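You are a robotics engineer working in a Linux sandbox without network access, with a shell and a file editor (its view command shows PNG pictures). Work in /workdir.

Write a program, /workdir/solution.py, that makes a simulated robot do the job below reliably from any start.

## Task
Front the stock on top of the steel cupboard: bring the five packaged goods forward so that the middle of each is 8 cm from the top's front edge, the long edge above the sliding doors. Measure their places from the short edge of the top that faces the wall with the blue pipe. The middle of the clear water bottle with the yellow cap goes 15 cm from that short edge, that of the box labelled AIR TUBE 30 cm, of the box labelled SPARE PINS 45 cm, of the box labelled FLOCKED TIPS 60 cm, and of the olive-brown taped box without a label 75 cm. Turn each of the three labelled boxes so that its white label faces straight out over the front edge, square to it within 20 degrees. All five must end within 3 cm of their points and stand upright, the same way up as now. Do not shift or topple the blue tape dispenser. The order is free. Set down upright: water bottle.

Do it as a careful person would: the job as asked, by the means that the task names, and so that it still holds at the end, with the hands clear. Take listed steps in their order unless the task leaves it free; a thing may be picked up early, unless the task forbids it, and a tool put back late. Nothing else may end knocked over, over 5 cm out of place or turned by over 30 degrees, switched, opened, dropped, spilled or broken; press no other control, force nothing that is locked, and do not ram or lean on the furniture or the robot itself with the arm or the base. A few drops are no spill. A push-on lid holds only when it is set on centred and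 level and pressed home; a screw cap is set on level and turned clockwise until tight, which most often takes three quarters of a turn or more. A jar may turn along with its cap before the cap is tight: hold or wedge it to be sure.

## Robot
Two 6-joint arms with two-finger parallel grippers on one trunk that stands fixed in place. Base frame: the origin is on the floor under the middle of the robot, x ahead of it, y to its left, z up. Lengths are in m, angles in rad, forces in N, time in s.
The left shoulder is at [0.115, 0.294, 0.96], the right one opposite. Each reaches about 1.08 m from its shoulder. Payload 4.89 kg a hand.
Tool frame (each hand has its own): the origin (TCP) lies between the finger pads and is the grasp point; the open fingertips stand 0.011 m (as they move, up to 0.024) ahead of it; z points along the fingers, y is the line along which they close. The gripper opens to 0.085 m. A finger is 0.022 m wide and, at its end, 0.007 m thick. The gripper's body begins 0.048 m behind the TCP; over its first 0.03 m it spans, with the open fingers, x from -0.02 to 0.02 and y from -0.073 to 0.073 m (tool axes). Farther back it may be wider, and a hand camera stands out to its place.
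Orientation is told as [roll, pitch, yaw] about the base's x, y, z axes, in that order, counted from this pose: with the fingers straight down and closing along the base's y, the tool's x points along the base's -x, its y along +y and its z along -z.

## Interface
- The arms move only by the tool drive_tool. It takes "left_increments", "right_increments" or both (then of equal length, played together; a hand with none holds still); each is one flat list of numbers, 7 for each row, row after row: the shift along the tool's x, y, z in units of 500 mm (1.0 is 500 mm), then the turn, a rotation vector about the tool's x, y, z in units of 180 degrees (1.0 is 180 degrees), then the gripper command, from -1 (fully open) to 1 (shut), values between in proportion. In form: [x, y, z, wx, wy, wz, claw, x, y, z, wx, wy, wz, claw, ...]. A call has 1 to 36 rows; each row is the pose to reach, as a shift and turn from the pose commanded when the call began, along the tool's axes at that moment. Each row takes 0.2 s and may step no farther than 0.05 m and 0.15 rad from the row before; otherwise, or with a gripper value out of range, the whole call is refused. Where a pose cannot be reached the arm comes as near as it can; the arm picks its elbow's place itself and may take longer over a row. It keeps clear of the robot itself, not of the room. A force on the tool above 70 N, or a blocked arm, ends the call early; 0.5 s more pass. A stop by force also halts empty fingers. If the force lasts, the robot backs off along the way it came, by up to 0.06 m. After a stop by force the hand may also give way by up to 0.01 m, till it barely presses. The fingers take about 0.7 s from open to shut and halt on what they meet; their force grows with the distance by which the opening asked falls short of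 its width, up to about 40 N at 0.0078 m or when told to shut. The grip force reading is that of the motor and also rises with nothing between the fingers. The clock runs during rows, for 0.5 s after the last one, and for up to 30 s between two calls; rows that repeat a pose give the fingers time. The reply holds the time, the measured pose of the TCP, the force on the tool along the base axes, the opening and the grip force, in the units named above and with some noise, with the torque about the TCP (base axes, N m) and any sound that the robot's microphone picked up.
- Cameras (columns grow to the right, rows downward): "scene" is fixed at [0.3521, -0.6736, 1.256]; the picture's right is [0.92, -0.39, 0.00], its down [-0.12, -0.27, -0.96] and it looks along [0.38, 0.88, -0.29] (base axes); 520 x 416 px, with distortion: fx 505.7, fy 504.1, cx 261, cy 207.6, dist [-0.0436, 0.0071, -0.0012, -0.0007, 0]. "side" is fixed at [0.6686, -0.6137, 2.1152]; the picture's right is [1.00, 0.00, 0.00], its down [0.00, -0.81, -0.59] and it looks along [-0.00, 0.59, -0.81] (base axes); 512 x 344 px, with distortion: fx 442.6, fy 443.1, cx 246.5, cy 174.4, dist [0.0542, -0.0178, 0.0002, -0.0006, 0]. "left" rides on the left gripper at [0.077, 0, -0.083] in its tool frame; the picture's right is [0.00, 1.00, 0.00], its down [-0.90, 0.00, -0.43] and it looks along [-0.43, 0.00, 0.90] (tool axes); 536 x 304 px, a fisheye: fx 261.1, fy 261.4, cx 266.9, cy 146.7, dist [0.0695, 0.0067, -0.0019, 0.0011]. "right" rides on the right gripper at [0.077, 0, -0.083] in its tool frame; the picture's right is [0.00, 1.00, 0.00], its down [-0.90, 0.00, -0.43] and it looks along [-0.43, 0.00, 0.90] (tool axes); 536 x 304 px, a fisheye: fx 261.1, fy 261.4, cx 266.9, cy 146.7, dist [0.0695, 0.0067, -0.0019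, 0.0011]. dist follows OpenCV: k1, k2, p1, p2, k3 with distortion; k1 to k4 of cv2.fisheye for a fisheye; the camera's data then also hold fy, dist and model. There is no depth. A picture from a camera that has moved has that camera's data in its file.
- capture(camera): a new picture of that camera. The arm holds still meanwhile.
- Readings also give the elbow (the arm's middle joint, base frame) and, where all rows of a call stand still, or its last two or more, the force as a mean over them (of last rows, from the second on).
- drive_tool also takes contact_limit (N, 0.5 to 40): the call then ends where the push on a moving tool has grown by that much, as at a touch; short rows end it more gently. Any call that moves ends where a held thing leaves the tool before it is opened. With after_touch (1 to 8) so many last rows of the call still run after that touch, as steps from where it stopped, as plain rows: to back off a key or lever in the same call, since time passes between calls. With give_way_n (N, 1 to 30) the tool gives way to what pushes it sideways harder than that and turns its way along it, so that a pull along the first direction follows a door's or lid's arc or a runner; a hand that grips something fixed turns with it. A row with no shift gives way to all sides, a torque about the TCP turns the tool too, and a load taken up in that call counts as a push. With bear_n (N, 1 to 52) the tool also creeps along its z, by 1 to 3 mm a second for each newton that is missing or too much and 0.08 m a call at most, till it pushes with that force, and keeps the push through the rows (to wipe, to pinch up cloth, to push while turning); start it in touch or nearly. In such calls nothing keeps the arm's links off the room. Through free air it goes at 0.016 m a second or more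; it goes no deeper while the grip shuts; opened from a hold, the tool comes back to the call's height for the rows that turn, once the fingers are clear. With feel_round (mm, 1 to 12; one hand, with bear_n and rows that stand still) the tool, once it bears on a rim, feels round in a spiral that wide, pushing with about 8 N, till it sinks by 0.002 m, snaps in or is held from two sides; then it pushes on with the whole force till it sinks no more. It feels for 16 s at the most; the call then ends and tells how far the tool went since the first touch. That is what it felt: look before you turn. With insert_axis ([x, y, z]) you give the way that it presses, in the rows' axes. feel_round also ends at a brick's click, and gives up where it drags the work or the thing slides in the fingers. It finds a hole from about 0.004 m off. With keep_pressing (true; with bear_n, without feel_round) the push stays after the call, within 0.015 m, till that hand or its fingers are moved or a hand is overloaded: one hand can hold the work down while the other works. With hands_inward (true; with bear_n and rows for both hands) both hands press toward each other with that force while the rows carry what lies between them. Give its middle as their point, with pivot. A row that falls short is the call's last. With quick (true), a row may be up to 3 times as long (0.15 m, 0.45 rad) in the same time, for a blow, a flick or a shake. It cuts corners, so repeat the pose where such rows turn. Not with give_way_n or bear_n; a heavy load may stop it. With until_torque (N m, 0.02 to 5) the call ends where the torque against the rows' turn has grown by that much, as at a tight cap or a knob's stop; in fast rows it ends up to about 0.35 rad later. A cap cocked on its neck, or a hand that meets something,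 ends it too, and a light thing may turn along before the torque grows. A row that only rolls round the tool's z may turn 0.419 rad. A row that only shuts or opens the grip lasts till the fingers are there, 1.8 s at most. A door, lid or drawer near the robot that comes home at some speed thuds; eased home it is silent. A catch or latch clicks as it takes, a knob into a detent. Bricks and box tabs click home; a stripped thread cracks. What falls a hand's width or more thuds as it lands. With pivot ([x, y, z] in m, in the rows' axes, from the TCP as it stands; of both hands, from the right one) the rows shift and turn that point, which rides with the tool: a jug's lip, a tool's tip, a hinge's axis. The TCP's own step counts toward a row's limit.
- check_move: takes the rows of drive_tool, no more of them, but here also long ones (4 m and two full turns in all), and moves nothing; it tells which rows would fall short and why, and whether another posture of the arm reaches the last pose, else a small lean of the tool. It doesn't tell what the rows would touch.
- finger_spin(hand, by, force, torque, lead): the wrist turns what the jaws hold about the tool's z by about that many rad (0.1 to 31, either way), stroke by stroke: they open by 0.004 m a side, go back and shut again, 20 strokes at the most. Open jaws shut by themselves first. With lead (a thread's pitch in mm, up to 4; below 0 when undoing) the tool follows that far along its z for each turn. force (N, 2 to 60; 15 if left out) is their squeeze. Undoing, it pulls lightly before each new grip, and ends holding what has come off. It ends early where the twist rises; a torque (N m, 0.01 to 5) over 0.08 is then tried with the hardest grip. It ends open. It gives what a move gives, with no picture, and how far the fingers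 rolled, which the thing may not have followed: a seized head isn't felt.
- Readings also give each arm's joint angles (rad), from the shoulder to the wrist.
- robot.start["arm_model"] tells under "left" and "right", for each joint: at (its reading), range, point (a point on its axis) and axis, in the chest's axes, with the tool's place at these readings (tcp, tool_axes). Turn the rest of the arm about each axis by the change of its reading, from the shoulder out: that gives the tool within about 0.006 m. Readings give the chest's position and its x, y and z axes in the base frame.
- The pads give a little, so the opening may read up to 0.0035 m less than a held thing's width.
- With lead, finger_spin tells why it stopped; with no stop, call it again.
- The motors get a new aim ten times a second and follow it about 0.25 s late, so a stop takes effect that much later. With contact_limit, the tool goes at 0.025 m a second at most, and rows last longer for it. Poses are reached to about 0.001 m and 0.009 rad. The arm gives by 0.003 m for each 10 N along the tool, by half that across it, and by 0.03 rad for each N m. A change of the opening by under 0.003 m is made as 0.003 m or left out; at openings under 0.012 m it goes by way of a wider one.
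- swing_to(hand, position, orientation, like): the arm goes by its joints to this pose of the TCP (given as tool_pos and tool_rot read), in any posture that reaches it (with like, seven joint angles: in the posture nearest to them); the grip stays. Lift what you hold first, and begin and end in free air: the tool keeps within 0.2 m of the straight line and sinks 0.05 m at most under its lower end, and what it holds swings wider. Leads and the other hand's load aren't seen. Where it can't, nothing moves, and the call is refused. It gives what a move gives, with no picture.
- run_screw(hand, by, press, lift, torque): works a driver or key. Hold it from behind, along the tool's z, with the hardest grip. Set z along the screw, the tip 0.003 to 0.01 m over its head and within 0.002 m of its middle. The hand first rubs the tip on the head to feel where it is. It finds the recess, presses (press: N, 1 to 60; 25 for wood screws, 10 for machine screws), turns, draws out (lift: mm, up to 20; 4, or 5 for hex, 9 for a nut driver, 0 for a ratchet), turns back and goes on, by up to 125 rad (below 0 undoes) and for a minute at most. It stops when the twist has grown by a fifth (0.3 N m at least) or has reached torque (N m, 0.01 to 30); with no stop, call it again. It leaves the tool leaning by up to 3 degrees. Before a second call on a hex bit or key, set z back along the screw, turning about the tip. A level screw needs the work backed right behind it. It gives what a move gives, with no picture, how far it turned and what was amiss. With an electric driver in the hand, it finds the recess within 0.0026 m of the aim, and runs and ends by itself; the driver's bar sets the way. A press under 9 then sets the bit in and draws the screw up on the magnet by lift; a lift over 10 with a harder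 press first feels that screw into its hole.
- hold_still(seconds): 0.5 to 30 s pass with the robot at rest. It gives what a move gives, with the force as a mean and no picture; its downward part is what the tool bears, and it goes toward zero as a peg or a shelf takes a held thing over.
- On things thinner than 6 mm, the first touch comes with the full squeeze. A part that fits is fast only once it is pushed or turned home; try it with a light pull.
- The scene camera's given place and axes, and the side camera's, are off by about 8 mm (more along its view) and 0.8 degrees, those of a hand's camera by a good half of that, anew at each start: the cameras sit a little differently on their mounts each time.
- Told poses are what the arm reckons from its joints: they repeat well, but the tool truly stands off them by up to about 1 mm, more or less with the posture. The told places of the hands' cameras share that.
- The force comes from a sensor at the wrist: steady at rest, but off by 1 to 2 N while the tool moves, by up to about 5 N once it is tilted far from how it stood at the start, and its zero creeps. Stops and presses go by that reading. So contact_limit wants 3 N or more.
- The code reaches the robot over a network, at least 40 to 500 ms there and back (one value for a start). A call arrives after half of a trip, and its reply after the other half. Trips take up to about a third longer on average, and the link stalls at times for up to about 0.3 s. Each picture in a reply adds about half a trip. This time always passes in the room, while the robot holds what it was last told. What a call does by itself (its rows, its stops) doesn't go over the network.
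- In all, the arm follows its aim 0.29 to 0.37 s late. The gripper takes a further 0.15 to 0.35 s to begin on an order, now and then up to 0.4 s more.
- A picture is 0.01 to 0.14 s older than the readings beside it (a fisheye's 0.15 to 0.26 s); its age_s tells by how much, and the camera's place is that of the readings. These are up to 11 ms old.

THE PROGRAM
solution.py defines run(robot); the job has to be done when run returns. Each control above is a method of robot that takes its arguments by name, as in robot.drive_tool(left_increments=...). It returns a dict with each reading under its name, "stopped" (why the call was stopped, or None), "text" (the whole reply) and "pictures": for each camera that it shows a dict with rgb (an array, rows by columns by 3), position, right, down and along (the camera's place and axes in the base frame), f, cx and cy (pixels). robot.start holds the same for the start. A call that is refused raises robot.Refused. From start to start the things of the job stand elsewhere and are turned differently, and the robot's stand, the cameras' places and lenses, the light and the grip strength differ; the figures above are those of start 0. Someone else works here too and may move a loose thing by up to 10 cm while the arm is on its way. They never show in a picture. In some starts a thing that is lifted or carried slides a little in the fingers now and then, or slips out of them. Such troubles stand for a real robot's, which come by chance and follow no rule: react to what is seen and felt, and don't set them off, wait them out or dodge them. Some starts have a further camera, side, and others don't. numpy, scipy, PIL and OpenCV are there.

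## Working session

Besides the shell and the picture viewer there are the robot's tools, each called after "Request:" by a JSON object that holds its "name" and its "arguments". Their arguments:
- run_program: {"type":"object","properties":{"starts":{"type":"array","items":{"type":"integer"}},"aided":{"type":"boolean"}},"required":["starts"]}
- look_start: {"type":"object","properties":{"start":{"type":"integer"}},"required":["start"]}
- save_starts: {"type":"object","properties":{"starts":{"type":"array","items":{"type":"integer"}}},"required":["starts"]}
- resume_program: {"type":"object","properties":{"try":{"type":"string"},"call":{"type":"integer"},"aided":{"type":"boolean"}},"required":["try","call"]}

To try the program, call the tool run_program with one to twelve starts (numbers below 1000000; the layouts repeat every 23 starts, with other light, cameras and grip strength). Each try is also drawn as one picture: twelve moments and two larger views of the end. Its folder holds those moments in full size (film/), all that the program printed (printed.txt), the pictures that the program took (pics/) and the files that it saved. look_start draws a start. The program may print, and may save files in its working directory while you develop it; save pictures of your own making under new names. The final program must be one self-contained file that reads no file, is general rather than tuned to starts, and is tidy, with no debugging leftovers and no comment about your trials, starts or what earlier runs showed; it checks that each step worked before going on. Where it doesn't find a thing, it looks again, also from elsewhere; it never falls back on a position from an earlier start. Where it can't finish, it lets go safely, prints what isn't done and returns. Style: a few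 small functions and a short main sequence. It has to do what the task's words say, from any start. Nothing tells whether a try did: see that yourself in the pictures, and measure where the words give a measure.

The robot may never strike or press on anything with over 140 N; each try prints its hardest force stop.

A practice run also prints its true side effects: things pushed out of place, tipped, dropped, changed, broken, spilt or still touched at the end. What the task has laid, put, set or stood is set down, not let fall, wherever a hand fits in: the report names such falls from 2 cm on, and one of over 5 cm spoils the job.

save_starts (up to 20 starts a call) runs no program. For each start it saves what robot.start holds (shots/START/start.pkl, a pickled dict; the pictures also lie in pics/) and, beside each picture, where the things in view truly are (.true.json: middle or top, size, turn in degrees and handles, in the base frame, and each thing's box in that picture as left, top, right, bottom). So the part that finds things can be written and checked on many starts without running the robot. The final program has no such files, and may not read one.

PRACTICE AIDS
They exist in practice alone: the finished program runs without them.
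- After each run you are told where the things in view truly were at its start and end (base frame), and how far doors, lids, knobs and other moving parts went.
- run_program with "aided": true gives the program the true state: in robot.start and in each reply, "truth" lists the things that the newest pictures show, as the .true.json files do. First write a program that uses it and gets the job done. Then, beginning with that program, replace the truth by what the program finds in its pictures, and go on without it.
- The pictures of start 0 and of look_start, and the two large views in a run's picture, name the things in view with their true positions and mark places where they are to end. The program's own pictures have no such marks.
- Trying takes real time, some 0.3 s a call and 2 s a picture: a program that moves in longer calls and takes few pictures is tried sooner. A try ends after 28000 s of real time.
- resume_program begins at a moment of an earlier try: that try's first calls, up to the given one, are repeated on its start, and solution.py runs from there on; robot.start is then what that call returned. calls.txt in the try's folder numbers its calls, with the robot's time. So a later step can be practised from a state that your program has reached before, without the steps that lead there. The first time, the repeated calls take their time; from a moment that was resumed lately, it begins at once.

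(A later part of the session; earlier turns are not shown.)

```bash
cd /workdir; sed -n 700,965p solution.py
```

```text
    in_view: int

    def misses(self):
        pixels = self.picture.pixels(placed(self.points, self.thing.pose))
        return np.sum(pixels * self.normals, axis=1) - self.edges

    def slopes(self, values, k):
        """How the misses change with one entry of the thing's pose or of the camera's mount."""
        gauges_mount = values is self.picture.mount and self.thing.kind != "tape dispenser"
        if values is not self.thing.pose and not gauges_mount:
            return np.zeros(len(self.edges))
        values[k] += 1e-5
        shifted = self.misses()
        values[k] -= 1e-5
        return (shifted - self.misses()) / 1e-5


def edge_marks(picture, thing, clear, reach):
    """Look across the outline for the edge of the thing's colour, up to `reach` pixels off."""
    points, directions = outline(thing, picture.frame()[0])
    pixels = picture.pixels(placed(points, thing.pose))
    along = picture.pixels(placed(points + 0.001 * directions, thing.pose)) - pixels
    normals = turned(along, np.pi / 2) / (np.linalg.norm(along, axis=1, keepdims=True) + 1e-9)
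    normals *= np.sign(np.sum(normals * (pixels - pixels.mean(axis=0)), axis=1))[:, None]
    offsets = np.arange(-reach - 2.5, reach + 2.6, 0.5)
    lines = pixels[:, None] + offsets[:, None] * normals[:, None]
    tint, inside = sample(picture.tints[thing.kind], lines), sample(picture.masks[thing.kind], lines)
    falls = tint[:, 3:-7] - tint[:, 7:-3]
    at_rim = inside[:, :-10] * (1 - inside[:, 10:])
    best = np.clip(np.argmax(falls * at_rim, axis=1), 1, falls.shape[1] - 2)
    before, peak, after = (falls[np.arange(len(best)), best + k] for k in (-1, 0, 1))
    between = np.clip((after - before) / np.maximum(2 * peak - before - after, 1e-3), -1, 1)
    edges = np.sum(pixels * normals, axis=1) + offsets[best + 5] + 0.25 * between
    in_view = sample(clear, lines).all(axis=1)
    good = in_view & (peak > 3) & at_rim.any(axis=1)
    return Marks(picture, thing, points[good], normals[good], edges[good], in_view.sum())


def finger_mark(picture):
    """The point midway between the dark fingertips, which ties the camera to its hand."""
    column, row = picture.pixels(picture.between_fingers).astype(int)
    line = picture.light[row - 2:row + 3].mean(axis=0)
    dark = np.flatnonzero(line < 0.55 * np.median(line[column - 60:column + 60]))
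    middle = (dark[dark < column].max(initial=0) + dark[dark > column].min(initial=len(line))) / 2
    return Marks(picture, Thing("fingers", np.zeros(4)), picture.between_fingers[None],
                 np.array([[1.0, 0.0]]), np.array([middle]), 1)


def fit_step(all_marks, unknowns, reach):
    """One damped least-squares step. Far misses count for less; mounts are drawn to zero."""
    rows = [np.diag([1 / spread for _, _, spread in unknowns])]
    wanted = [[-values[k] / spread if len(values) == 6 else 0.0 for values, k, spread in unknowns]]
    for marks in all_marks:
        trust = {"tape dispenser": 0.4, "fingers": 6}.get(marks.thing.kind, 1)
        weights = trust / np.hypot(1, 4 * marks.misses() / reach)
        rows.append(np.transpose([weights * marks.slopes(values, k) for values, k, _ in unknowns]))
        wanted.append(-weights * marks.misses())
    step = np.linalg.lstsq(np.concatenate(rows), np.concatenate(wanted), rcond=None)[0]
    for (values, k, _), change in zip(unknowns, step):
        values[k] += change


def fit(pictures, things, mounts=()):
    """Move the things' poses, and these camera mounts, till the outlines lie on the edges.

    Gives for each thing how many outline points then lie on an edge and how many are in view."""
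    unknowns = [(thing.pose, k, 0.03) for thing in things for k in (0, 1)]
    unknowns += [(thing.pose, 3, 0.3) for thing in things if thing.kind != "water bottle"]
    unknowns += [(mount, k, 0.004 if k < 3 else 0.008) for mount in mounts for k in range(6)]
    sights = [(picture, thing, picture.clear_of(may_hide(thing, things)))
              for picture, thing in product(pictures, things)]
    fingers = [finger_mark(picture) for picture in pictures if mounts]
    for reach in (12, 10, 7, 5, 3, 3, 3):
        all_marks = [edge_marks(*sight, reach) for sight in sights]
        fit_step(all_marks + fingers, unknowns, reach)
    return {thing: np.sum([(np.sum(np.abs(marks.misses()) < 2), marks.in_view)
                           for marks in all_marks if marks.thing is thing], axis=0) for thing in things}


def colour_share(pictures, thing, things):
    """How many of some points on the thing show its colour, and how many are in view."""
    ring, low, high = prism(thing.kind)
    ring = ring[::4] if thing.kind == "water bottle" else ring
    height = high if thing.kind.endswith("box") else (low + high) / 2
    points = np.concatenate([ring * scale + [0, 0, height] for scale in (0.25, 0.5, 0.75)])
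    shown = in_view = 0
    for picture in pictures:
        pixels = picture.pixels(placed(points, thing.pose))
        seen = sample(picture.clear_before(thing, things), pixels)
        shown += np.sum(seen * sample(picture.masks[thing.kind], pixels))
        in_view += np.sum(seen)
    return shown, in_view


# ---------------------------------------------------------------- reading the labels

def lettering(text, cell):
    """The text as it stands on a label, in cells of this size."""
    image = cv2.putText(np.zeros((120, 700), np.uint8), text, (10, 80), cv2.FONT_HERSHEY_DUPLEX,
                        2, 255, 5, cv2.LINE_AA)
    x, y, width, height = cv2.boundingRect(image)
    columns = round(TEXT_WIDTH / cell)
    rows = round(0.85 * columns * height / width)
    image = cv2.resize(image[y:y + height, x:x + width].astype(np.float32), (columns, rows),
                       interpolation=cv2.INTER_AREA)
    return np.pad(image, ((22 - rows // 2, 22 - rows + rows // 2), (3, 3)))


def read_side(picture, box, side, clear):
    """Add what the picture shows of one long side of the box (-1 or 1) to what is known of it."""
    def strokes(image):
        return image - 0.6 * ndimage.gaussian_filter1d(image, 25, axis=1)

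    cell = 0.0005
    down, right = np.mgrid[-32:33, -95:96] * cell
    face = np.stack([-side * right, 0 * right, -down], -1) + box.size * [0, side, 1] / 2
    pixels = picture.pixels(placed(face, box.pose))
    steps = np.stack([pixels[32, 96] - pixels[32, 95], pixels[33, 95] - pixels[32, 95]], 1)
    seen = sample(clear, pixels) > 0
    if np.linalg.det(steps) < (270 * cell) ** 2 or seen.mean() < 0.3:
        return
    light, tint = sample(picture.light, pixels), sample(picture.tints["labelled box"], pixels)
    white = np.median((tint / (light + 3))[seen]) < 0.25
    box.facing += seen.mean() * (-side if white else side)
    if white and seen.mean() > 0.95:
        ink = strokes(-light - 0.6 * tint).astype(np.float32)
        blur = 0.7 * np.linalg.norm(np.linalg.inv(steps), axis=1)[::-1]
        texts = [ndimage.gaussian_filter(lettering(text, cell), blur) for text in LABELS.values()]
        scores = np.array([cv2.matchTemplate(ink, strokes(t), cv2.TM_CCOEFF_NORMED).max() for t in texts])
        box.reading = box.reading + (scores - scores.max()) * (scores.max() > 0.5)


def name_boxes(pictures, things):
    """Read the labels, name the boxes and set their yaws by them; tells whether all that is sure."""
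    boxes = [thing for thing in things if thing.kind == "labelled box"]
    for picture, box, side in product(pictures, boxes, (-1, 1)):
        read_side(picture, box, side, picture.clear_before(box, things))
    orders = sorted(((sum(box.reading[k] for box, k in zip(boxes, order)), order)
                     for order in permutations(range(len(boxes)))), reverse=True)
    for box, k in zip(boxes, orders[0][1]):
        box.name = list(LABELS)[k]
        box.pose[3], box.facing = wrap(box.pose[3] + np.pi * (box.facing < 0)), abs(box.facing)
    return orders[0][0] - orders[1][0] > 0.4 and all(box.facing >= 1 for box in boxes)


# ---------------------------------------------------------------- the arms

def spaced(way, step):
    """The way in steps of at most this length, with a short rest at each of its corners."""
    points = []
    for start, end in zip(way, way[1:]):
        size = max(np.linalg.norm((end - start)[:3]) / step,
                   np.linalg.norm((end - start)[3:]) / min(0.12, 4 * step))
        points += [*np.linspace(start, end, int(size) + 2)[1:], end]
    return np.array(points)


class Arm:
    def __init__(self, robot, hand):
        self.robot, self.hand, self.claw, self.mount = robot, hand, OPEN, np.zeros(6)
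        self.rest = tool_state([0.3, 0.48 * SIDES[hand], 1.26], 0.0, 0.0)
        self.read(robot.start)

    def read(self, reply):
        self.width = reply[self.hand + "_grip_width"]
        self.axes = Rotation.from_euler("xyz", reply[self.hand + "_tool_rot"]).as_matrix() @ DOWN
        tilt = Rotation.align_vectors(self.axes[:, 2], DOWN[:, 2])[0]
        level = tilt.inv().as_matrix() @ self.axes @ DOWN
        self.state = np.array([*reply[self.hand + "_tool_pos"],
                               np.arctan2(level[1, 0], level[0, 0]), *tilt.as_rotvec()[:2]])

    def look(self):
        shot = self.robot.capture(camera=self.hand)["pictures"][self.hand]
        return Picture(shot, self.state, self.width, self.mount)

    def drive(self, states, **options):
        """One call through these states; returns why it was stopped, if it was."""
        shifts = (states[:, :3] - self.state[:3]) @ self.axes / 0.5
        turns = Rotation.from_matrix(self.axes.T @ tool_axes(states)).as_rotvec() / np.pi
        rows = np.c_[shifts, turns, np.full(len(states), 1 - 2 * self.claw / OPEN)].round(6)
        options[self.hand + "_increments"] = rows.ravel().tolist()
        try:
            reply = self.robot.drive_tool(**options)
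        except self.robot.Refused as refusal:
            raise Trouble("a move was refused: %s" % refusal) from refusal
        self.read(reply)
        return reply["stopped"]

    def follow(self, states, **options):
        """Go through these states and check that the hand gets there."""
        for part in np.array_split(states, -(-len(states) // 24)):
            stopped = self.drive(part, **options)
            if stopped or length(self.state - part[-1]) > 0.012:
                raise Trouble("the %s hand %s" % (self.hand, "was stopped" if stopped else "fell short"))

    def draw_back(self, height):
        """Go back along the fingers up to this height."""
        distance = (self.state[2] - height) / self.axes[2, 2]
        self.follow(spaced([self.state, backed(self.state, distance)], 0.025))

    def travel(self, state, solids):
        if length(state - self.state) > 0.004:
            self.follow(spaced(free_way(self.hand, self.state, state, solids, self.claw), 0.04))

    def feel_to(self, state, force):
        """Go slowly toward the state; tells whether the hand met something."""
        states = spaced([self.state, state], 0.0025)
        return any(self.drive(part, contact_limit=force)
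                   for part in np.array_split(states, -(-len(states) // 36)))

    def set_claw(self, claw, within=0.002):
        """Ask for this opening and wait till the fingers are within so much of it."""
        self.claw = claw
        for _ in range(4):
            if abs(self.width - claw) < within:
                return
            self.drive(self.state[None])
        raise Trouble("the %s fingers did not move as asked" % self.hand)

    def holds(self):
        return self.width > self.claw + 0.0015


def carry(arm, move):
    """Grip the thing, carry it along its way and set it down, there or wherever the carry ends."""
    thing, bottle = move.thing, move.thing.kind == "water bottle"
    width, squeeze = (CAP_WIDTH, CAP_SQUEEZE) if bottle else (thing.size[1], BOX_SQUEEZE)
    guard = {"contact_limit": 3} if bottle else {}  # dragged on its foot, the bottle would topple
    try:
        arm.set_claw(width - squeeze, squeeze + 0.002)
        for way, step, options in (([thing.pose, move.way[0]], 0.01, {}), (move.way, 0.02, guard)):
            if not arm.holds():
                raise Trouble("the %s is not in the grip" % thing.name)
            arm.follow(carried(move.hold, thing, spaced(way, step)), **options)
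    finally:
        thing.pose = carried_back(move.hold, thing, arm.state)
        if arm.holds():
            arm.feel_to(np.r_[arm.state[:2], move.hold[2] - 0.008, arm.state[3:]], 4)
        arm.set_claw(OPEN)


def draw_along(arm, move):
    """Press lightly on the top of the box and slide it along its way."""
    arm.follow(spaced([arm.state, move.hold + [0, 0, 0.015, 0, 0, 0]], 0.02))
    touched = arm.feel_to(move.hold - [0, 0, 0.01, 0, 0, 0], 4)
    if not touched or abs(arm.state[2] - move.hold[2]) > 0.01:
        raise Trouble("the fingertips did not find the top of the " + move.thing.name)
    for start, end in zip(move.way, move.way[1:]):
        way = [arm.state, arm.state + np.r_[(end - start)[:2], np.zeros(4)]]
        arm.follow(spaced([way[0]] * 2 + way[1:], 0.008), bear_n=7,
                   insert_axis=(arm.axes.T @ [0, 0, -1.0]).tolist())
        move.thing.pose = end.copy()


# ---------------------------------------------------------------- the job

def recognise(pictures, top, mounts=()):
    """The six things, if these pictures show each of them well."""
    things = find_things(pictures, top)
    if len(things) < sum(COUNTS.values()):
        return None
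    for thing, support in fit(pictures, things, mounts).items():
        rounded = thing.kind == "tape dispenser"
        good, in_view = colour_share(pictures, thing, things) if rounded else support
        if in_view < (75 if thing.kind.endswith("box") else 18) or good < 0.7 * in_view:
            return None
```

Request:
{"name": "run_program", "arguments": {"starts": [112,113,114,115,116,117,118,119,120,121,122,123]}}

```text
start 112: the program ran to its end; ended at 281 s after 149 calls; force stops 0; side effects: none; picture: runs/014_start112/film.png
truly, at the start (base frame, m): water bottle middle [0.78, 0.426, 1.006], turned -134.0 degrees; box of air tube middle [0.936, 0.368, 0.93], turned -125.0 degrees; box of spare pins middle [0.783, 0.263, 0.93], turned -55.0 degrees; box of flocked tips middle [0.64, -0.025, 0.93], turned -120.0 degrees; small taped box middle [0.889, 0.059, 0.925], turned 0.0 degrees; tape dispenser middle [0.911, -0.087, 0.936], turned 141.0 degrees; lid middle [0.78, 0.426, 1.11], turned -135.0 degrees
truly, at the end (base frame, m): water bottle middle [0.619, 0.551, 1.006], turned -135.0 degrees; stock cupboard top top [0.766, 0.25, 0.9], turned -90.0 degrees; box of air tube middle [0.619, 0.399, 0.93], turned -90.0 degrees; box of spare pins middle [0.622, 0.249, 0.93], turned -90.0 degrees; box of flocked tips middle [0.623, 0.101, 0.93], turned -90.0 degrees; small taped box middle [0.625, -0.049, 0.925], turned 0.0 degrees; tape dispenser middle [0.911, -0.087, 0.936], turned 141.0 degrees; lid middle [0.619, 0.551, 1.11], turned -135.0 degrees
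truly, parts that move: right stock cupboard sliding door slides from 0 (shut) to 290 (open) mm: 0 at the start, 0 to 0 on the way, 0 at the end; left stock cupboard sliding door slides from 0 (shut) to 290 (open) mm: 0 at the start, 0 to 0 on the way, 0 at the end
Looking again: the taped box has moved.
Done: all five goods are fronted.

start 113: the program ran to its end; ended at 272 s after 140 calls; force stops 0; side effects: none; picture: runs/014_start113/film.png
truly, at the start (base frame, m): water bottle middle [0.699, 0.395, 1.006], turned 43.0 degrees; box of air tube middle [0.833, 0.41, 0.93], turned -125.0 degrees; box of spare pins middle [0.991, 0.373, 0.93], turned -55.0 degrees; box of flocked tips middle [0.735, -0.081, 0.93], turned -120.0 degrees; small taped box middle [0.793, 0.204, 0.925], turned 0.0 degrees; tape dispenser middle [0.959, -0.187, 0.936], turned -133.0 degrees; lid middle [0.699, 0.395, 1.11], turned 43.0 degrees
truly, at the end (base frame, m): water bottle middle [0.67, 0.5, 1.006], turned 43.0 degrees; stock cupboard top top [0.816, 0.2, 0.9], turned -90.0 degrees; box of air tube middle [0.669, 0.352, 0.93], turned -90.0 degrees; box of spare pins middle [0.67, 0.197, 0.93], turned -89.0 degrees; box of flocked tips middle [0.671, 0.05, 0.93], turned -90.0 degrees; small taped box middle [0.674, -0.099, 0.925], turned 0.0 degrees; tape dispenser middle [0.959, -0.187, 0.936], turned -133.0 degrees; lid middle [0.67, 0.5, 1.11], turned 43.0 degrees
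truly, parts that move: right stock cupboard sliding door slides from 0 (shut) to 290 (open) mm: 0 at the start, 0 to 0 on the way, 0 at the end; left stock cupboard sliding door slides from 0 (shut) to 290 (open) mm: 0 at the start, 0 to 0 on the way, 0 at the end
Done: all five goods are fronted.

start 114: the program ran to its end; ended at 305 s after 138 calls; force stops 0; side effects: none; picture: runs/014_start114/film.png
truly, at the start (base frame, m): water bottle middle [0.715, 0.435, 1.006], turned 20.0 degrees; box of air tube middle [0.935, 0.584, 0.93], turned -125.0 degrees; box of spare pins middle [0.728, 0.247, 0.93], turned -55.0 degrees; box of flocked tips middle [0.704, 0.083, 0.93], turned -120.0 degrees; small taped box middle [0.962, 0.076, 0.925], turned 0.0 degrees; tape dispenser middle [0.946, -0.087, 0.936], turned -75.0 degrees; lid middle [0.715, 0.435, 1.11], turned 20.0 degrees
truly, at the end (base frame, m): water bottle middle [0.62, 0.552, 1.006], turned 20.0 degrees; stock cupboard top top [0.766, 0.25, 0.9], turned -90.0 degrees; box of air tube middle [0.62, 0.401, 0.93], turned -89.0 degrees; box of spare pins middle [0.622, 0.251, 0.93], turned -89.0 degrees; box of flocked tips middle [0.624, 0.101, 0.93], turned -90.0 degrees; small taped box middle [0.624, -0.049, 0.925], turned 1.0 degrees; tape dispenser middle [0.946, -0.087, 0.936], turned -75.0 degrees; lid middle [0.62, 0.552, 1.11], turned 20.0 degrees
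Done: all five goods are fronted.

start 115: the program ran to its end; ended at 352 s after 157 calls; force stops 0; side effects: none; picture: runs/014_start115/film.png
truly, at the start (base frame, m): water bottle middle [0.885, 0.555, 1.006], turned -63.0 degrees; stock cupboard top top [0.766, 0.25, 0.9], turned -90.0 degrees; box of air tube middle [0.868, 0.324, 0.93], turned -125.0 degrees; box of spare pins middle [0.71, 0.251, 0.93], turned -55.0 degrees; box of flocked tips middle [0.943, -0.018, 0.93], turned -119.0 degrees; small taped box middle [0.884, 0.19, 0.925], turned 0.0 degrees; tape dispenser middle [0.773, 0.037, 0.936], turned -142.0 degrees
truly, at the end (base frame, m): water bottle middle [0.617, 0.554, 1.006], turned -65.0 degrees; stock cupboard top top [0.766, 0.25, 0.9], turned -90.0 degrees; box of air tube middle [0.619, 0.402, 0.93], turned -90.0 degrees; box of spare pins middle [0.62, 0.25, 0.93], turned -90.0 degrees; box of flocked tips middle [0.622, 0.103, 0.93], turned -89.0 degrees; small taped box middle [0.622, -0.05, 0.925], turned 1.0 degrees; tape dispenser middle [0.773, 0.037, 0.936], turned -142.0 degrees; lid middle [0.617, 0.554, 1.11], turned -65.0 degrees
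Done: all five goods are fronted.

start 116: the program ran to its end; ended at 445 s after 225 calls; force stops 0; side effects: none; picture: runs/014_start116/film.png
truly, at the start (base frame, m): water bottle middle [0.628, 0.364, 1.006], turned -70.0 degrees; stock cupboard top top [0.816, 0.15, 0.9], turned -90.0 degrees; box of air tube middle [0.828, 0.403, 0.93], turned -125.0 degrees; box of spare pins middle [0.806, 0.157, 0.93], turned -55.0 degrees; box of flocked tips middle [0.994, -0.073, 0.93], turned -120.0 degrees; small taped box middle [0.998, 0.118, 0.925], turned 0.0 degrees; tape dispenser middle [0.887, -0.105, 0.936], turned -92.0 degrees; lid middle [0.628, 0.364, 1.11], turned -70.0 degrees
truly, at the end (base frame, m): water bottle middle [0.669, 0.45, 1.006], turned -70.0 degrees; stock cupboard top top [0.816, 0.15, 0.9], turned -90.0 degrees; box of air tube middle [0.671, 0.3, 0.93], turned -90.0 degrees; box of spare pins middle [0.67, 0.15, 0.93], turned -90.0 degrees; box of flocked tips middle [0.671, -0.002, 0.93], turned -90.0 degrees; small taped box middle [0.669, -0.148, 0.925], turned 0.0 degrees; tape dispenser middle [0.887, -0.105, 0.936], turned -92.0 degrees; lid middle [0.669, 0.45, 1.11], turned -70.0 degrees
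truly, parts that move: left stock cupboard sliding door slides from 0 (shut) to 290 (open) mm: 0 at the start, 0 to 0 on the way, 0 at the end; right stock cupboard sliding door slides from 0 (shut) to 290 (open) mm: 0 at the start, 0 to 0 on the way, 0 at the end
Done: all five goods are fronted.

start 117: the program ran to its end; ended at 285 s after 142 calls; force stops 0; side effects: none; picture: runs/014_start117/film.png
truly, at the start (base frame, m): water bottle middle [0.76, 0.422, 1.006], turned 13.0 degrees; stock cupboard top top [0.766, 0.2, 0.9], turned -90.0 degrees; box of air tube middle [0.893, 0.479, 0.93], turned -125.0 degrees; box of spare pins middle [0.804, 0.291, 0.93], turned -55.0 degrees; box of flocked tips middle [0.804, 0.035, 0.93], turned -120.0 degrees; small taped box middle [0.918, 0.155, 0.925], turned 0.0 degrees; tape dispenser middle [0.918, -0.083, 0.936], turned -7.0 degrees; lid middle [0.76, 0.422, 1.11], turned 13.0 degrees
truly, at the end (base frame, m): water bottle middle [0.622, 0.502, 1.006], turned 12.0 degrees; stock cupboard top top [0.766, 0.2, 0.9], turned -90.0 degrees; box of air tube middle [0.622, 0.353, 0.93], turned -90.0 degrees; box of spare pins middle [0.621, 0.202, 0.93], turned -90.0 degrees; box of flocked tips middle [0.622, 0.052, 0.93], turned -90.0 degrees; small taped box middle [0.621, -0.097, 0.925], turned 0.0 degrees; tape dispenser middle [0.918, -0.083, 0.936], turned -7.0 degrees; lid middle [0.622, 0.502, 1.11], turned 12.0 degrees
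truly, parts that move: right stock cupboard sliding door slides from 0 (shut) to 290 (open) mm: 0 at the start, 0 to 0 on the way, 0 at the end; left stock cupboard sliding door slides from 0 (shut) to 290 (open) mm: 0 at the start, 0 to 0 on the way, 0 at the end
Done: all five goods are fronted.

start 118: the program ran to its end; ended at 338 s after 169 calls; force stops 0; side effects: none; picture: runs/014_start118/film.png
truly, at the start (base frame, m): water bottle middle [0.868, 0.522, 1.006], turned 70.0 degrees; stock cupboard top top [0.766, 0.2, 0.9], turned -90.0 degrees; box of air tube middle [0.754, 0.456, 0.93], turned -125.0 degrees; box of spare pins middle [0.769, 0.211, 0.93], turned -55.0 degrees; box of flocked tips middle [0.733, -0.071, 0.93], turned -120.0 degrees; small taped box middle [0.94, 0.207, 0.925], turned 0.0 degrees; tape dispenser middle [0.838, -0.109, 0.936], turned -86.0 degrees
truly, at the end (base frame, m): water bottle middle [0.619, 0.498, 1.006], turned 70.0 degrees; stock cupboard top top [0.766, 0.2, 0.9], turned -90.0 degrees; box of air tube middle [0.622, 0.35, 0.93], turned -90.0 degrees; box of spare pins middle [0.622, 0.201, 0.93], turned -90.0 degrees; box of flocked tips middle [0.622, 0.049, 0.93], turned -91.0 degrees; small taped box middle [0.622, -0.09, 0.925], turned 0.0 degrees; tape dispenser middle [0.838, -0.109, 0.936], turned -86.0 degrees; lid middle [0.619, 0.498, 1.11], turned 70.0 degrees
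truly, parts that move: left stock cupboard sliding door slides from 0 (shut) to 290 (open) mm: 0 at the start, 0 to 0 on the way, 0 at the end; right stock cupboard sliding door slides from 0 (shut) to 290 (open) mm: 0 at the start, 0 to 0 on the way, 0 at the end
Looking again: the SPARE PINS has moved.
Done: all five goods are fronted.

start 119: the program ran to its end; ended at 314 s after 144 calls; force stops 0; side effects: none; picture: runs/014_start119/film.png
truly, at the start (base frame, m): water bottle middle [0.968, 0.521, 1.006], turned 180.0 degrees; stock cupboard top top [0.816, 0.15, 0.9], turned -90.0 degrees; box of air tube middle [0.972, 0.365, 0.93], turned -125.0 degrees; box of spare pins middle [0.703, 0.07, 0.93], turned -55.0 degrees; box of flocked tips middle [0.846, 0.043, 0.93], turned -120.0 degrees; small taped box middle [0.82, 0.2, 0.925], turned 0.0 degrees; tape dispenser middle [0.89, -0.202, 0.936], turned 32.0 degrees; lid middle [0.968, 0.521, 1.11], turned 180.0 degrees
truly, at the end (base frame, m): water bottle middle [0.669, 0.451, 1.006], turned 179.0 degrees; stock cupboard top top [0.816, 0.15, 0.9], turned -90.0 degrees; box of air tube middle [0.672, 0.299, 0.93], turned -90.0 degrees; box of spare pins middle [0.673, 0.15, 0.93], turned -90.0 degrees; box of flocked tips middle [0.673, 0.0, 0.93], turned -90.0 degrees; small taped box middle [0.673, -0.151, 0.925], turned 0.0 degrees; tape dispenser middle [0.89, -0.202, 0.936], turned 32.0 degrees; lid middle [0.669, 0.451, 1.11], turned 179.0 degrees
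truly, parts that move: right stock cupboard sliding door slides from 0 (shut) to 290 (open) mm: 0 at the start, 0 to 0 on the way, 0 at the end; left stock cupboard sliding door slides from 0 (shut) to 290 (open) mm: 0 at the start, 0 to 0 on the way, 0 at the end
Done: all five goods are fronted.

start 120: the program ran to its end; ended at 274 s after 128 calls; force stops 0; side effects: none; picture: runs/014_start120/film.png
truly, at the start (base frame, m): water bottle middle [0.813, 0.595, 1.006], turned 42.0 degrees; stock cupboard top top [0.766, 0.2, 0.9], turned -90.0 degrees; box of air tube middle [0.905, 0.452, 0.93], turned -125.0 degrees; box of spare pins middle [0.796, 0.298, 0.93], turned -55.0 degrees; box of flocked tips middle [0.722, -0.079, 0.93], turned -120.0 degrees; small taped box middle [0.938, 0.314, 0.925], turned 0.0 degrees; tape dispenser middle [0.914, -0.045, 0.936], turned 1.0 degrees; lid middle [0.813, 0.595, 1.11], turned 42.0 degrees
truly, at the end (base frame, m): water bottle middle [0.617, 0.499, 1.006], turned 42.0 degrees; stock cupboard top top [0.766, 0.2, 0.9], turned -90.0 degrees; box of air tube middle [0.618, 0.351, 0.93], turned -90.0 degrees; box of spare pins middle [0.62, 0.199, 0.93], turned -89.0 degrees; box of flocked tips middle [0.622, 0.052, 0.93], turned -90.0 degrees; small taped box middle [0.623, -0.099, 0.925], turned 1.0 degrees; tape dispenser middle [0.914, -0.045, 0.936], turned 1.0 degrees; lid middle [0.617, 0.499, 1.11], turned 42.0 degrees
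truly, parts that move: right stock cupboard sliding door slides from 0 (shut) to 290 (open) mm: 0 at the start, 0 to 0 on the way, 0 at the end; left stock cupboard sliding door slides from 0 (shut) to 290 (open) mm: 0 at the start, 0 to 0 on the way, 0 at the end
Done: all five goods are fronted.

start 121: the program ran to its end; ended at 317 s after 150 calls; force stops 0; side effects: none; picture: runs/014_start121/film.png
truly, at the start (base frame, m): water bottle middle [0.815, 0.467, 1.006], turned -63.0 degrees; stock cupboard top top [0.766, 0.25, 0.9], turned -90.0 degrees; box of air tube middle [0.622, 0.28, 0.93], turned -125.0 degrees; box of spare pins middle [0.841, 0.279, 0.93], turned -55.0 degrees; box of flocked tips middle [0.854, -0.039, 0.93], turned -120.0 degrees; small taped box middle [0.954, 0.175, 0.925], turned 0.0 degrees; tape dispenser middle [0.8, -0.162, 0.936], turned 10.0 degrees; lid middle [0.815, 0.467, 1.11], turned -63.0 degrees
truly, at the end (base frame, m): water bottle middle [0.619, 0.551, 1.006], turned -63.0 degrees; stock cupboard top top [0.766, 0.25, 0.9], turned -90.0 degrees; box of air tube middle [0.622, 0.401, 0.93], turned -90.0 degrees; box of spare pins middle [0.622, 0.25, 0.93], turned -90.0 degrees; box of flocked tips middle [0.623, 0.102, 0.93], turned -90.0 degrees; small taped box middle [0.622, -0.05, 0.925], turned 0.0 degrees; tape dispenser middle [0.8, -0.162, 0.936], turned 10.0 degrees; lid middle [0.619, 0.551, 1.11], turned -63.0 degrees
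truly, parts that move: left stock cupboard sliding door slides from 0 (shut) to 290 (open) mm: 0 at the start, 0 to 0 on the way, 0 at the end; right stock cupboard sliding door slides from 0 (shut) to 290 (open) mm: 0 at the start, 0 to 0 on the way, 0 at the end
Done: all five goods are fronted.

start 122: the program ran to its end; ended at 330 s after 155 calls; force stops 0; side effects: none; picture: runs/014_start122/film.png
truly, at the start (base frame, m): water bottle middle [0.71, 0.644, 1.006], turned -55.0 degrees; stock cupboard top top [0.816, 0.25, 0.9], turned -90.0 degrees; box of air tube middle [0.887, 0.476, 0.93], turned -125.0 degrees; box of spare pins middle [0.827, 0.318, 0.93], turned -55.0 degrees; box of flocked tips middle [0.649, 0.016, 0.93], turned -120.0 degrees; small taped box middle [1.007, 0.176, 0.925], turned 0.0 degrees; tape dispenser middle [0.86, 0.046, 0.936], turned -41.0 degrees; lid middle [0.71, 0.644, 1.11], turned -55.0 degrees
truly, at the end (base frame, m): water bottle middle [0.672, 0.55, 1.006], turned -55.0 degrees; stock cupboard top top [0.816, 0.25, 0.9], turned -90.0 degrees; box of air tube middle [0.671, 0.401, 0.93], turned -90.0 degrees; box of spare pins middle [0.671, 0.248, 0.93], turned -90.0 degrees; box of flocked tips middle [0.671, 0.099, 0.93], turned -90.0 degrees; small taped box middle [0.67, -0.05, 0.925], turned 0.0 degrees; tape dispenser middle [0.86, 0.046, 0.936], turned -41.0 degrees; lid middle [0.672, 0.55, 1.11], turned -55.0 degrees
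truly, parts that move: left stock cupboard sliding door slides from 0 (shut) to 290 (open) mm: 0 at the start, 0 to 0 on the way, 0 at the end; right stock cupboard sliding door slides from 0 (shut) to 290 (open) mm: 0 at the start, 0 to 0 on the way, 0 at the end
Done: all five goods are fronted.

start 123: the program ran to its end; ended at 333 s after 156 calls; force stops 0; side effects: none; picture: runs/014_start123/film.png
truly, at the start (base frame, m): water bottle middle [0.784, 0.4, 1.006], turned 16.0 degrees; stock cupboard top top [0.816, 0.2, 0.9], turned -90.0 degrees; box of air tube middle [0.953, 0.535, 0.93], turned -125.0 degrees; box of spare pins middle [0.884, 0.221, 0.93], turned -55.0 degrees; box of flocked tips middle [0.842, 0.081, 0.93], turned -120.0 degrees; small taped box middle [0.996, 0.188, 0.925], turned 0.0 degrees; tape dispenser middle [0.96, -0.136, 0.936], turned -111.0 degrees; lid middle [0.784, 0.4, 1.11], turned 16.0 degrees
truly, at the end (base frame, m): water bottle middle [0.67, 0.5, 1.006], turned 16.0 degrees; stock cupboard top top [0.816, 0.2, 0.9], turned -90.0 degrees; box of air tube middle [0.67, 0.351, 0.93], turned -90.0 degrees; box of spare pins middle [0.67, 0.199, 0.93], turned -90.0 degrees; box of flocked tips middle [0.671, 0.051, 0.93], turned -90.0 degrees; small taped box middle [0.67, -0.101, 0.925], turned 0.0 degrees; tape dispenser middle [0.96, -0.136, 0.936], turned -111.0 degrees; lid middle [0.67, 0.5, 1.11], turned 16.0 degrees
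truly, parts that move: left stock cupboard sliding door slides from 0 (shut) to 290 (open) mm: 0 at the start, 0 to 0 on the way, 0 at the end
Looking again: the SPARE PINS has moved.
Done: all five goods are fronted.
```

View /workdir/runs/014_start116/film.png

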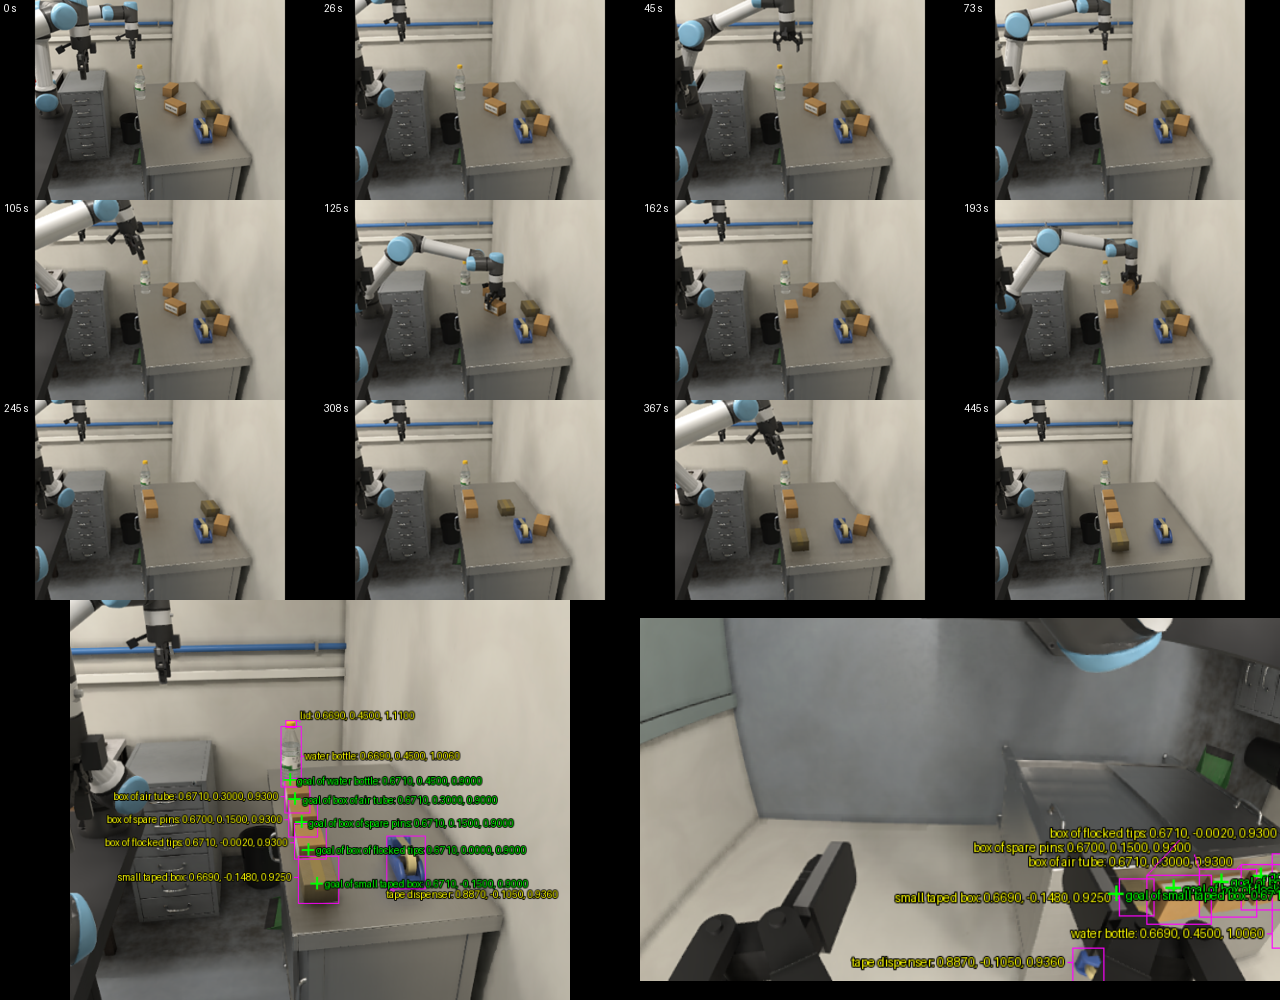

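```bash
cd /workdir; ls runs/014_start116; ls dev; cat runs/014_start116/printed.txt | head
```

```text
calls.txt
film
film.png
pics
printed.txt
solution.py
aided_main.py
build.sh
crops.pkl
ev.py
ev2.py
layouts.py
lib0.py
m.png
m2.png
mont.py
new_plan.txt
new_see.txt
o1.txt
o2.txt
old
p1_base.py
p2_plan.py
p3_see.py
p4_act.py
p5_job.py
rand_old.txt
ref_plan.txt
ref_see.txt
slips.py
solution_013.py
spy.py
sub.py
summ.py
summ.txt
t1.py
t10.py
t11.py
t12.py
t13.py
t14.py
t15.py
t16.py
t17.py
t18.py
t19.py
t2.py
t20.py
t3.py
t4.py
t5.py
t6.py
t7.py
t8.py
t9.py
t_col.py
t_mc.py
t_mc2.py
t_plan.py
t_rand.py
v1
v2
Done: all five goods are fronted.
```

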